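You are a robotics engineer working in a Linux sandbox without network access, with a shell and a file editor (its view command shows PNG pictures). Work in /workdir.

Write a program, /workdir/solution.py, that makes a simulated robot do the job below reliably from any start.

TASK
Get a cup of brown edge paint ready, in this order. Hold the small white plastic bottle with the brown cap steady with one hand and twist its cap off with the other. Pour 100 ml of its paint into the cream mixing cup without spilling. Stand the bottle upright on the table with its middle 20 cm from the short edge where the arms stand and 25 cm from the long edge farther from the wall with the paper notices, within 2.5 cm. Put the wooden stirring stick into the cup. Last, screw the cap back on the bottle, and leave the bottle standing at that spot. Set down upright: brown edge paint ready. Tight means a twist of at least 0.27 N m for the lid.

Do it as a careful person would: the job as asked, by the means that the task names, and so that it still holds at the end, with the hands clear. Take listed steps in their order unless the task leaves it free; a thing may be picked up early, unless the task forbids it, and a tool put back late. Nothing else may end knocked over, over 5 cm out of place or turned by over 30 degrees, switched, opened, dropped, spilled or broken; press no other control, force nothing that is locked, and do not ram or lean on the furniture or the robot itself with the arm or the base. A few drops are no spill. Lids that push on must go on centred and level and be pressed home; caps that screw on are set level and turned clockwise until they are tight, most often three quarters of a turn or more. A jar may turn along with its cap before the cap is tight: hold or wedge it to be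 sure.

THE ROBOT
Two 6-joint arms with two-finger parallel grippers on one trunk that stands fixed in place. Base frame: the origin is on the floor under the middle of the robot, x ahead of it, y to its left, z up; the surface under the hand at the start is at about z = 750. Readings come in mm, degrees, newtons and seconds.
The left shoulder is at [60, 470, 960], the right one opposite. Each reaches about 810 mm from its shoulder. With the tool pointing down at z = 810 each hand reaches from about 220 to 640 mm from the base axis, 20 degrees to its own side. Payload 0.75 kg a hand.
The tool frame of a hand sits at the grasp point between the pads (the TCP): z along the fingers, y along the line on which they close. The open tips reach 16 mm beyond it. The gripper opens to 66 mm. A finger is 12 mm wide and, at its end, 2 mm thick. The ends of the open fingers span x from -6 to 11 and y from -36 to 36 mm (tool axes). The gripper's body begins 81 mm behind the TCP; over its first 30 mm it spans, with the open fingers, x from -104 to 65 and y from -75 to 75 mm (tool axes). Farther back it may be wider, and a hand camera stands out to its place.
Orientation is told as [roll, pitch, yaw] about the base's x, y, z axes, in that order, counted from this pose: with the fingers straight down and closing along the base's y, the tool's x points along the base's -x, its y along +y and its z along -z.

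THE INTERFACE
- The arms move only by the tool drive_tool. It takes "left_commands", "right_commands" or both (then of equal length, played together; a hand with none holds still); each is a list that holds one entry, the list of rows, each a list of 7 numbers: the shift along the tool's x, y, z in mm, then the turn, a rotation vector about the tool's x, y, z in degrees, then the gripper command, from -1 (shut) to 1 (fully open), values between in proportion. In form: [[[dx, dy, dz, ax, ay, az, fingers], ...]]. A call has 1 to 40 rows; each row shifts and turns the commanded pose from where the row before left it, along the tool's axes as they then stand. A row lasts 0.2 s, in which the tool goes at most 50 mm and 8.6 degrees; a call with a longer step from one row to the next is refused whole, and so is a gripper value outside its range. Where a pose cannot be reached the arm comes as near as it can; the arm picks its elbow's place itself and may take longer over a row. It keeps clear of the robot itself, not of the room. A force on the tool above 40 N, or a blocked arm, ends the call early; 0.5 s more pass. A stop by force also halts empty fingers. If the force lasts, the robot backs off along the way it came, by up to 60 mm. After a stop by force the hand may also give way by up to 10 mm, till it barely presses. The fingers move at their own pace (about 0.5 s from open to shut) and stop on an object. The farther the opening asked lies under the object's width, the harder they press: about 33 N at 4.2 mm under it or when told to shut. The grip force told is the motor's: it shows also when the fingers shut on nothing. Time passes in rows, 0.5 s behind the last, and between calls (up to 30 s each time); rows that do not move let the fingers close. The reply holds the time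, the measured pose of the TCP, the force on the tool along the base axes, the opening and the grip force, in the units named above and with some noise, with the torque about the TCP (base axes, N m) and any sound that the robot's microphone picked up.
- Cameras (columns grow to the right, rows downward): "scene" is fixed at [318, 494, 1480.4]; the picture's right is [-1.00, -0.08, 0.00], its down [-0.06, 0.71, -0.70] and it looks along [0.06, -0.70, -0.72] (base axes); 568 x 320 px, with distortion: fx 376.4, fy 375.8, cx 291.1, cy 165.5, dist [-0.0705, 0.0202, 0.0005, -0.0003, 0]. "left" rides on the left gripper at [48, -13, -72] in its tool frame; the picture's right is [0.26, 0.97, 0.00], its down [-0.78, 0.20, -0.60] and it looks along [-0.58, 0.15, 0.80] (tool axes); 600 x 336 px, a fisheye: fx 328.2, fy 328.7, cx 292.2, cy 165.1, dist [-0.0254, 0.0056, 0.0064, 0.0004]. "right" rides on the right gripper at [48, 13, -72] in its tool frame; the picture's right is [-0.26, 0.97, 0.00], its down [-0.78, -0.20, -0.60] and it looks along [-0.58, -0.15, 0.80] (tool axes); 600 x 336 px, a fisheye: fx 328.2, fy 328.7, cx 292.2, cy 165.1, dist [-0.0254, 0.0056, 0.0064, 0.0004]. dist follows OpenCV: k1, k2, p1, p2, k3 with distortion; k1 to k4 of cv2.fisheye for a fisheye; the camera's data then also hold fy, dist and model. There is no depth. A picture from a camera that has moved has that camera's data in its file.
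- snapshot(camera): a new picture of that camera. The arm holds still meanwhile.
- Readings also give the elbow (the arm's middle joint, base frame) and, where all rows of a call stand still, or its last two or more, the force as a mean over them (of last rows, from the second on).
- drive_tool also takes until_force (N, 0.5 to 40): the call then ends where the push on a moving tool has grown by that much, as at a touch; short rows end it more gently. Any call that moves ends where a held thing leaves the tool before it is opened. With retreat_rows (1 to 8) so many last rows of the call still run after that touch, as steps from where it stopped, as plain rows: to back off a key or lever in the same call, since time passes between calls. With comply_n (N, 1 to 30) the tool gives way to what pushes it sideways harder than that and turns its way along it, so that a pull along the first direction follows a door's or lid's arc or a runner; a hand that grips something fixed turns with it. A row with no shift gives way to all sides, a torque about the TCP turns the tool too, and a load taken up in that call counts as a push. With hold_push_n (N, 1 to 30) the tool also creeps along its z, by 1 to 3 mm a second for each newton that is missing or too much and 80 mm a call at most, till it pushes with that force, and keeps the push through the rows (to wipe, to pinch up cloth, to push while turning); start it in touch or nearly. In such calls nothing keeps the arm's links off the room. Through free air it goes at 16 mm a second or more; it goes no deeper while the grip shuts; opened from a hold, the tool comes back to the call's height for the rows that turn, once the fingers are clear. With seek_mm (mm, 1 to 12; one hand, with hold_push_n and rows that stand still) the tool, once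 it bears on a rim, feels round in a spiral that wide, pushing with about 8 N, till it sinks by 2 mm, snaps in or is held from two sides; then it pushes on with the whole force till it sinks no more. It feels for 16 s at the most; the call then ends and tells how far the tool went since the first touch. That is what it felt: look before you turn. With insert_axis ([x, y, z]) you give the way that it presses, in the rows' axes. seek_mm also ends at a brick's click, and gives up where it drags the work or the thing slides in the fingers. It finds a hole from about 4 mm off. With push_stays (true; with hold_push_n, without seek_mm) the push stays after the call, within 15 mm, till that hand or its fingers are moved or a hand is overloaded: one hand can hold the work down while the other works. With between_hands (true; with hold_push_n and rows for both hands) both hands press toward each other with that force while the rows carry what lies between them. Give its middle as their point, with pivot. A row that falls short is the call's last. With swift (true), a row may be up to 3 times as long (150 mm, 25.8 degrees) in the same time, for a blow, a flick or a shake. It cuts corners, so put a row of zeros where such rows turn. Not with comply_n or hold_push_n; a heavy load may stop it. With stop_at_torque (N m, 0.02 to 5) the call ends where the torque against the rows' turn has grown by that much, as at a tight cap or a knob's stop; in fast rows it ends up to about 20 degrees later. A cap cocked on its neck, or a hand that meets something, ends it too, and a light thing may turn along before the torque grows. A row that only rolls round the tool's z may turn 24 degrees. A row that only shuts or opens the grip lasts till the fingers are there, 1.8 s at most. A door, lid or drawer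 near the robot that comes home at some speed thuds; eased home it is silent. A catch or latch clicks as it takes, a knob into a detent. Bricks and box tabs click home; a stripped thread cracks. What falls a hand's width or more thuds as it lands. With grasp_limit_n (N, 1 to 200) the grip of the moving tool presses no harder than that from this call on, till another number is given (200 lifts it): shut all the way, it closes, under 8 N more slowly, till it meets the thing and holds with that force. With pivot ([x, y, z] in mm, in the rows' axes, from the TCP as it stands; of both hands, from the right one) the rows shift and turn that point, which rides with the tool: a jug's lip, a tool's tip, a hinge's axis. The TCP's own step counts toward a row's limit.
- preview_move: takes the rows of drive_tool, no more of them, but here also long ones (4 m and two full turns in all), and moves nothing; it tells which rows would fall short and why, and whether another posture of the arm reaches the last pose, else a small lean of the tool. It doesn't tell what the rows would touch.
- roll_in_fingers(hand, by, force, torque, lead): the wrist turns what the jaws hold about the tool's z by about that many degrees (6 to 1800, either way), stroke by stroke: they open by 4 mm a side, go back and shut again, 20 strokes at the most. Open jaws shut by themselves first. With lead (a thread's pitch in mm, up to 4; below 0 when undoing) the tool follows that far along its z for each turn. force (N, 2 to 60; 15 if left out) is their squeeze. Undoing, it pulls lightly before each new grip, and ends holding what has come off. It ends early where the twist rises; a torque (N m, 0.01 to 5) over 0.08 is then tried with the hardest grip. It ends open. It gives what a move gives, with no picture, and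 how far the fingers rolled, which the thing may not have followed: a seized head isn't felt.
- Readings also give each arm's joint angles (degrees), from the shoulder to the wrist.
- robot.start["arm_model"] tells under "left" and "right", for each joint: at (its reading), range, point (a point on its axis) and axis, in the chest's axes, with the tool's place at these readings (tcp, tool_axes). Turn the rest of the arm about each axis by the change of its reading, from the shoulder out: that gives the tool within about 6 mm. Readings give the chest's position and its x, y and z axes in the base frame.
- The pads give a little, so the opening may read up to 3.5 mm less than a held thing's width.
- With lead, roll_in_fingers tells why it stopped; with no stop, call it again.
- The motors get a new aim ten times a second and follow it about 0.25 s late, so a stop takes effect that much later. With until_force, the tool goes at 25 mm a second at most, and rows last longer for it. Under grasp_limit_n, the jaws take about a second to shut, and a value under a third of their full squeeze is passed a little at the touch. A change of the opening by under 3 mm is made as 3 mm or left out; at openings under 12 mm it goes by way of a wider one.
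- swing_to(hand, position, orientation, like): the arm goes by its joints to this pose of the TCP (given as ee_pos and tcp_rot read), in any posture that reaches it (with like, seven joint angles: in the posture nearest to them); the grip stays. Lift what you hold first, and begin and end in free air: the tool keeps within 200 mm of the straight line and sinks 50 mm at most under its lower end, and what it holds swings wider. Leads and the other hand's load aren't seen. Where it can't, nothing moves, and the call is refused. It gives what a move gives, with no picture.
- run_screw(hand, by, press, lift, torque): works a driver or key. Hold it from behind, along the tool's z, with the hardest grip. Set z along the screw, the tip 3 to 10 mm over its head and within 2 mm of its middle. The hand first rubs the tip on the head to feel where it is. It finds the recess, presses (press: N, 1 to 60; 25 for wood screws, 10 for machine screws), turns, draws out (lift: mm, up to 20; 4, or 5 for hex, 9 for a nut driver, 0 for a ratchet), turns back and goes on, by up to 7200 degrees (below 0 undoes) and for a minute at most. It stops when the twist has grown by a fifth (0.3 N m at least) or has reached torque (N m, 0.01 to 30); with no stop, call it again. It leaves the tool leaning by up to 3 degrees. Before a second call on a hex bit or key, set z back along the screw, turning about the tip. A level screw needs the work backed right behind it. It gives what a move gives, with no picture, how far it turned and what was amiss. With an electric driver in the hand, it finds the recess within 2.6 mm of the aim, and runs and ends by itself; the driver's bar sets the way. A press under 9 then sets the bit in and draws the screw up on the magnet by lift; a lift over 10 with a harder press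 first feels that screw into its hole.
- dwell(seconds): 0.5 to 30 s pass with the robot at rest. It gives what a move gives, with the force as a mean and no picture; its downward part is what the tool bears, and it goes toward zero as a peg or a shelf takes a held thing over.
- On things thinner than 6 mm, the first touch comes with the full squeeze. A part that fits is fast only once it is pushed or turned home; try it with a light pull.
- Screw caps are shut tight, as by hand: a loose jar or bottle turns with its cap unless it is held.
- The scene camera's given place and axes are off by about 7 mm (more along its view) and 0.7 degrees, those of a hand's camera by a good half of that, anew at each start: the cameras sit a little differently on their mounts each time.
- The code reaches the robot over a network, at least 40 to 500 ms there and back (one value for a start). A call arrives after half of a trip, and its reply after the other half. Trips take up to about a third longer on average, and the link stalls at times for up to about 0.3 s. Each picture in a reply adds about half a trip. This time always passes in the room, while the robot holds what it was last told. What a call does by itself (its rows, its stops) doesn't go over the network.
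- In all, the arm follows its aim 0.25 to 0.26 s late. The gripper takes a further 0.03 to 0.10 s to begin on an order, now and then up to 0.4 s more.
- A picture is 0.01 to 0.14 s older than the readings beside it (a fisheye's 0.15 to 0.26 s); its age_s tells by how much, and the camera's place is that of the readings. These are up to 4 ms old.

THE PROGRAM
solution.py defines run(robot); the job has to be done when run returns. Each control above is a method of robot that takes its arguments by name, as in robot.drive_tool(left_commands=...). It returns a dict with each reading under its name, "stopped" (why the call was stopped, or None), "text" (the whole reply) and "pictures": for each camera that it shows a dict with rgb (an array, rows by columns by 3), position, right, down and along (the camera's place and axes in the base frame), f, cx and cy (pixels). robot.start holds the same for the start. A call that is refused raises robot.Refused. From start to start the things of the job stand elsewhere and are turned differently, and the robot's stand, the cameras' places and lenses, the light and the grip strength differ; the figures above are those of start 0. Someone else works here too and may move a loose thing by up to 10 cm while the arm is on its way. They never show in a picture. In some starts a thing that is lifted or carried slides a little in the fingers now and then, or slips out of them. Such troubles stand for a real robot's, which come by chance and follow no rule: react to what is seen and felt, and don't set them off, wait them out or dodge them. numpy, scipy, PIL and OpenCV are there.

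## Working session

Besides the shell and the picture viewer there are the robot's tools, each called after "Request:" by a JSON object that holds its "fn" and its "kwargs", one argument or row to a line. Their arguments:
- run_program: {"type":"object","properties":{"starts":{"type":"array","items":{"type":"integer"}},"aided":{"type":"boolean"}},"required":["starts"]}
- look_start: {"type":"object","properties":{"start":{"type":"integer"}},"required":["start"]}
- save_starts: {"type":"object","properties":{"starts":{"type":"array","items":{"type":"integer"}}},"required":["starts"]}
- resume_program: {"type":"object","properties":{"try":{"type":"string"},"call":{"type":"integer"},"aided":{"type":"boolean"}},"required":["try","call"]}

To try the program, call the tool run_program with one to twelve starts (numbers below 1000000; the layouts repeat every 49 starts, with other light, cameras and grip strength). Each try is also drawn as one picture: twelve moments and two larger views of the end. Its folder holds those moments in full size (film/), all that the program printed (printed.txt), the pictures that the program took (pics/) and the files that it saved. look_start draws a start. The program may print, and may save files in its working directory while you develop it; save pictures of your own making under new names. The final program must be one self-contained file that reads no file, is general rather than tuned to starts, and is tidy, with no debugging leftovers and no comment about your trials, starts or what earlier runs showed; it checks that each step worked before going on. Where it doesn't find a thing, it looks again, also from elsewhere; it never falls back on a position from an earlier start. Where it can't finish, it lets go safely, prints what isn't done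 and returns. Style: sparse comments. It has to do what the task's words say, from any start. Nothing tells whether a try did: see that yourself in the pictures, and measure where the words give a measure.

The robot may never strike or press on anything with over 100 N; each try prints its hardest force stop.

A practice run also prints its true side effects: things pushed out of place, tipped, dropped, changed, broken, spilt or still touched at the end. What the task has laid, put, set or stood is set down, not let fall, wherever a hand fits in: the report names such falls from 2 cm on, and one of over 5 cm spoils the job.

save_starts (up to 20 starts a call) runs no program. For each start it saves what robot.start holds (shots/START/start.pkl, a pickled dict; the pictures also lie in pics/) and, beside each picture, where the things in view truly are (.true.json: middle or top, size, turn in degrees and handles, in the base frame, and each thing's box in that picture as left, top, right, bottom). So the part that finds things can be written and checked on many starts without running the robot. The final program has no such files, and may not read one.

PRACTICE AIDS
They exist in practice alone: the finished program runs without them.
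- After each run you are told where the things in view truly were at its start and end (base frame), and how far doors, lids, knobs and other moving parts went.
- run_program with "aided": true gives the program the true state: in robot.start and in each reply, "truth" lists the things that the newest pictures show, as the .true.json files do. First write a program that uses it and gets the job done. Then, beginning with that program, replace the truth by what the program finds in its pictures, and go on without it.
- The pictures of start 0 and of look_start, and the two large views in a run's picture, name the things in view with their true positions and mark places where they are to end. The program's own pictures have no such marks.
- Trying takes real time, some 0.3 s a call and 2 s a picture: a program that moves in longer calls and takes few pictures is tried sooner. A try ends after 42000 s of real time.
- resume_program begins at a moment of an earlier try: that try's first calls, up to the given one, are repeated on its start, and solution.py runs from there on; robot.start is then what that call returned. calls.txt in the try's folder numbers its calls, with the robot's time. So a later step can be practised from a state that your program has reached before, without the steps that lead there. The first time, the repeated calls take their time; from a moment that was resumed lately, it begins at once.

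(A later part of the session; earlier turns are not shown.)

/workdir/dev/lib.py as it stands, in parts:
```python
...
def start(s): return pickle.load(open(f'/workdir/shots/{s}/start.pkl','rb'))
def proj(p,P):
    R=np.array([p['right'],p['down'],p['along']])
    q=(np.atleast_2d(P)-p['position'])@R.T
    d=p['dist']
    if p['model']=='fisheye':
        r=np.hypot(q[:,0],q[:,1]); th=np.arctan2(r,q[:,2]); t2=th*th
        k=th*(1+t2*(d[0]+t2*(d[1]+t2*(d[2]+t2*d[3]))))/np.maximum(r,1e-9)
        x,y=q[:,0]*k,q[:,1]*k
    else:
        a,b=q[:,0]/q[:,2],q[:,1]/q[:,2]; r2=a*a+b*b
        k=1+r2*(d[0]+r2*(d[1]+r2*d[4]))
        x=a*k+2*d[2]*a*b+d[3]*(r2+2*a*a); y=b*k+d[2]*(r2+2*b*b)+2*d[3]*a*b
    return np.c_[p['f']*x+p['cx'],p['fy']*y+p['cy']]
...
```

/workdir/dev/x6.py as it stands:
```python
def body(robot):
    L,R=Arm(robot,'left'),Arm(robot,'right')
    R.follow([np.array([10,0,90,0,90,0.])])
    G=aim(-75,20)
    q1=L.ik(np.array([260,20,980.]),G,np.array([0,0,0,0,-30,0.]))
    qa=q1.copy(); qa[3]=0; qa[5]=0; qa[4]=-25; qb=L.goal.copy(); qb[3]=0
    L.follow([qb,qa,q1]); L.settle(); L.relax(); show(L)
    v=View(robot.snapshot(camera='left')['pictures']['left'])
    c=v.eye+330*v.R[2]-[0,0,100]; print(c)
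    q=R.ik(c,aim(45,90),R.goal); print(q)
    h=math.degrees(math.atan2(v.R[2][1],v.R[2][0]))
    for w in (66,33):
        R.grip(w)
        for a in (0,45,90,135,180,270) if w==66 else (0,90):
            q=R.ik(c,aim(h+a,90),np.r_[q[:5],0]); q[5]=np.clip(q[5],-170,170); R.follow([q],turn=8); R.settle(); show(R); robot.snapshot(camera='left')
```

View /workdir/view/a.png

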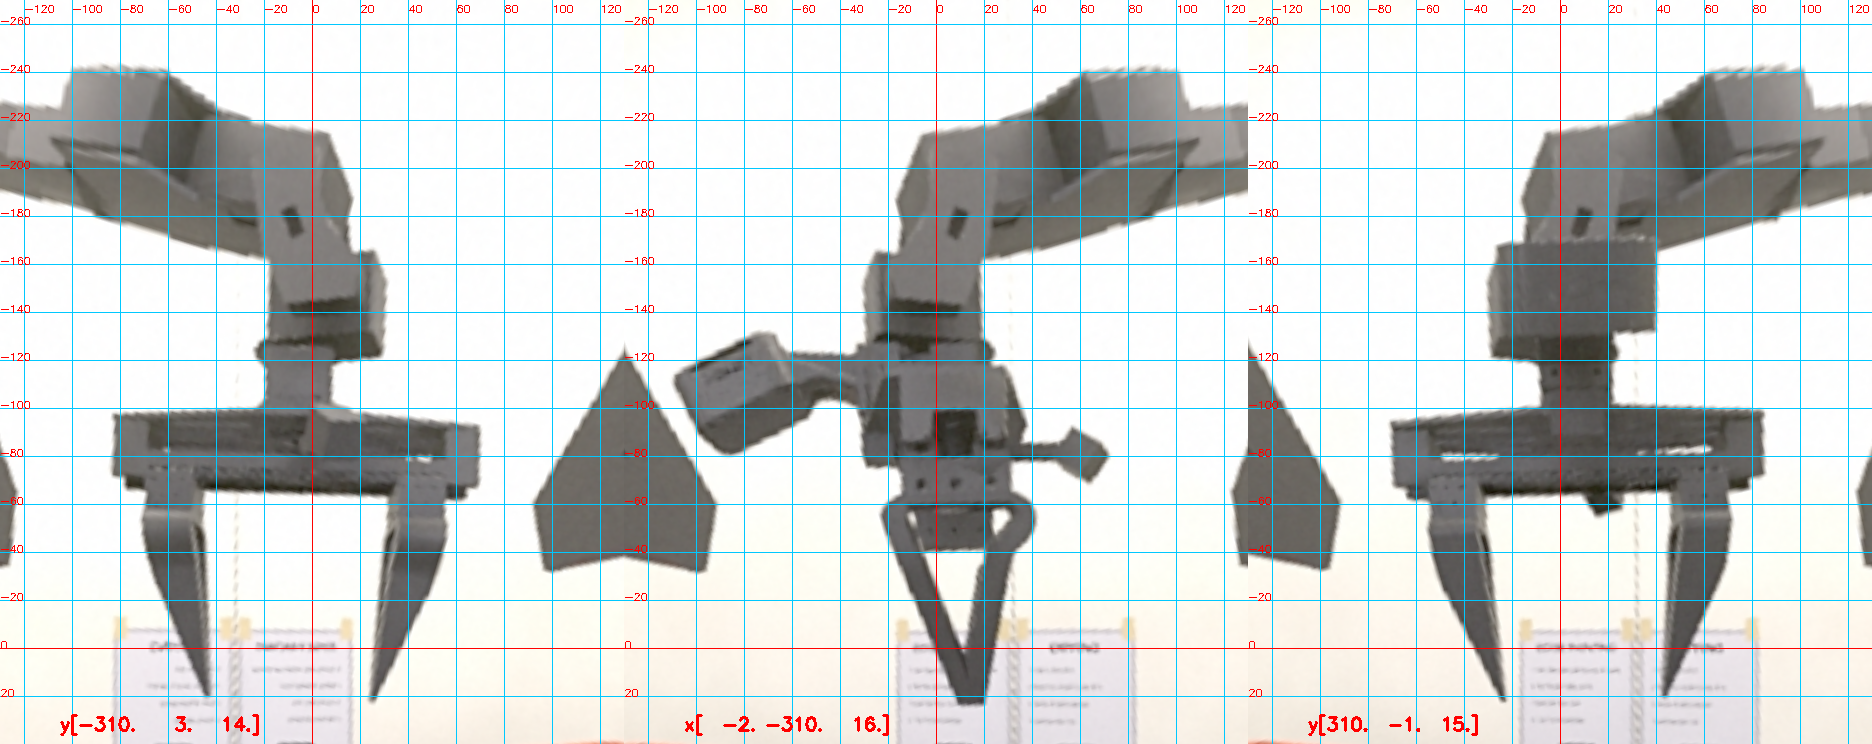

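```bash
cd /workdir && python3 - <<'E'
import sys; sys.path.insert(0,'dev')
from lib import *; from mos import mos
ims=[]
for s in range(49):
    p=start(s)['pictures']['scene']; print(s,np.round(p['position']).astype(int),np.round(p['along'],2),round(p['f']),end=' | ' if s%3<2 else '\n')
for s in (2,5,9,13,17,20,24,28,33,40,44,46):
    im=start(s)['pictures']['scene']['rgb'][...,::-1].copy(); cv2.putText(im,str(s),(4,16),0,.6,(0,0,255),2); ims.append(im)
mos(ims,3)
E
```

```text
0 [ 318  494 1480] [ 0.06 -0.7  -0.72] 376 | 1 [ 909   83 1532] [-0.62 -0.14 -0.77] 347 | 2 [ 316  448 1560] [ 0.01 -0.58 -0.81] 409
3 [ 776  184 1514] [-0.6  -0.29 -0.74] 402 | 4 [ 458 -554 1305] [-0.31  0.84 -0.45] 413 | 5 [ 904 -164 1344] [-0.8   0.23 -0.55] 395
6 [ 780 -497 1425] [-0.52  0.6  -0.61] 413 | 7 [ 948   18 1327] [-0.83 -0.17 -0.53] 388 | 8 [ 782 -344 1437] [-0.59  0.53 -0.61] 413
9 [ 939   56 1472] [-0.72 -0.11 -0.69] 351 | 10 [ 766  425 1462] [-0.51 -0.54 -0.67] 369 | 11 [ 736  321 1499] [-0.51 -0.51 -0.69] 388
12 [ 865  125 1368] [-0.77 -0.31 -0.56] 413 | 13 [ 808  178 1487] [-0.58 -0.31 -0.75] 413 | 14 [ 498  371 1541] [-0.26 -0.56 -0.79] 413
15 [ 597  270 1515] [-0.49 -0.43 -0.76] 413 | 16 [ 928 -254 1403] [-0.72  0.28 -0.63] 389 | 17 [ 814 -220 1479] [-0.65  0.21 -0.73] 348
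18 [1006   44 1363] [-0.8  -0.15 -0.59] 395 | 19 [ 804 -380 1379] [-0.68  0.49 -0.55] 395 | 20 [ 980 -706 1564] [-0.69  0.44 -0.57] 406
21 [ 830 -495 1501] [-0.59  0.44 -0.67] 413 | 22 [1003 -214 1322] [-0.84  0.15 -0.53] 391 | 23 [ 608  502 1382] [-0.39 -0.71 -0.59] 413
24 [ 922  267 1329] [-0.74 -0.42 -0.53] 409 | 25 [ 679  160 1520] [-0.54 -0.35 -0.77] 410 | 26 [ 821  -58 1570] [-0.6  -0.07 -0.8 ] 336
27 [ 666 -629 1358] [-0.33  0.81 -0.49] 413 | 28 [ 317 -633 1332] [ 0.06  0.88 -0.47] 413 | 29 [ 978   59 1457] [-0.72 -0.15 -0.68] 343
30 [ 890  367 1383] [-0.66 -0.47 -0.59] 386 | 31 [ 424  517 1532] [-0.05 -0.65 -0.76] 413 | 32 [1159 -216 1650] [-0.75  0.14 -0.64] 413
33 [-119 -436 1484] [ 0.63  0.46 -0.63] 409 | 34 [ 886   94 1475] [-0.72 -0.18 -0.67] 395 | 35 [ 589  338 1546] [-0.33 -0.54 -0.78] 370
36 [ 440  520 1368] [-0.13 -0.81 -0.57] 413 | 37 [ 870 -173 1523] [-0.66  0.05 -0.75] 329 | 38 [ 465 -575 1415] [-0.11  0.82 -0.56] 413
39 [1171   95 1704] [-0.7  -0.15 -0.7 ] 413 | 40 [ 685 -498 1439] [-0.35  0.73 -0.59] 413 | 41 [ 831 -639 1700] [-0.44  0.57 -0.69] 413
42 [ 736 -484 1383] [-0.5   0.68 -0.54] 413 | 43 [ 380  616 1386] [-0.  -0.8 -0.6] 356 | 44 [ 798 -171 1572] [-0.59  0.03 -0.81] 320
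45 [ 935  288 1450] [-0.68 -0.31 -0.67] 363 | 46 [1000  672 1762] [-0.46 -0.51 -0.73] 413 | 47 [ 758  367 1428] [-0.54 -0.56 -0.63] 413
48 [ 817 -856 1587] [-0.37  0.75 -0.55] 413 | 
```

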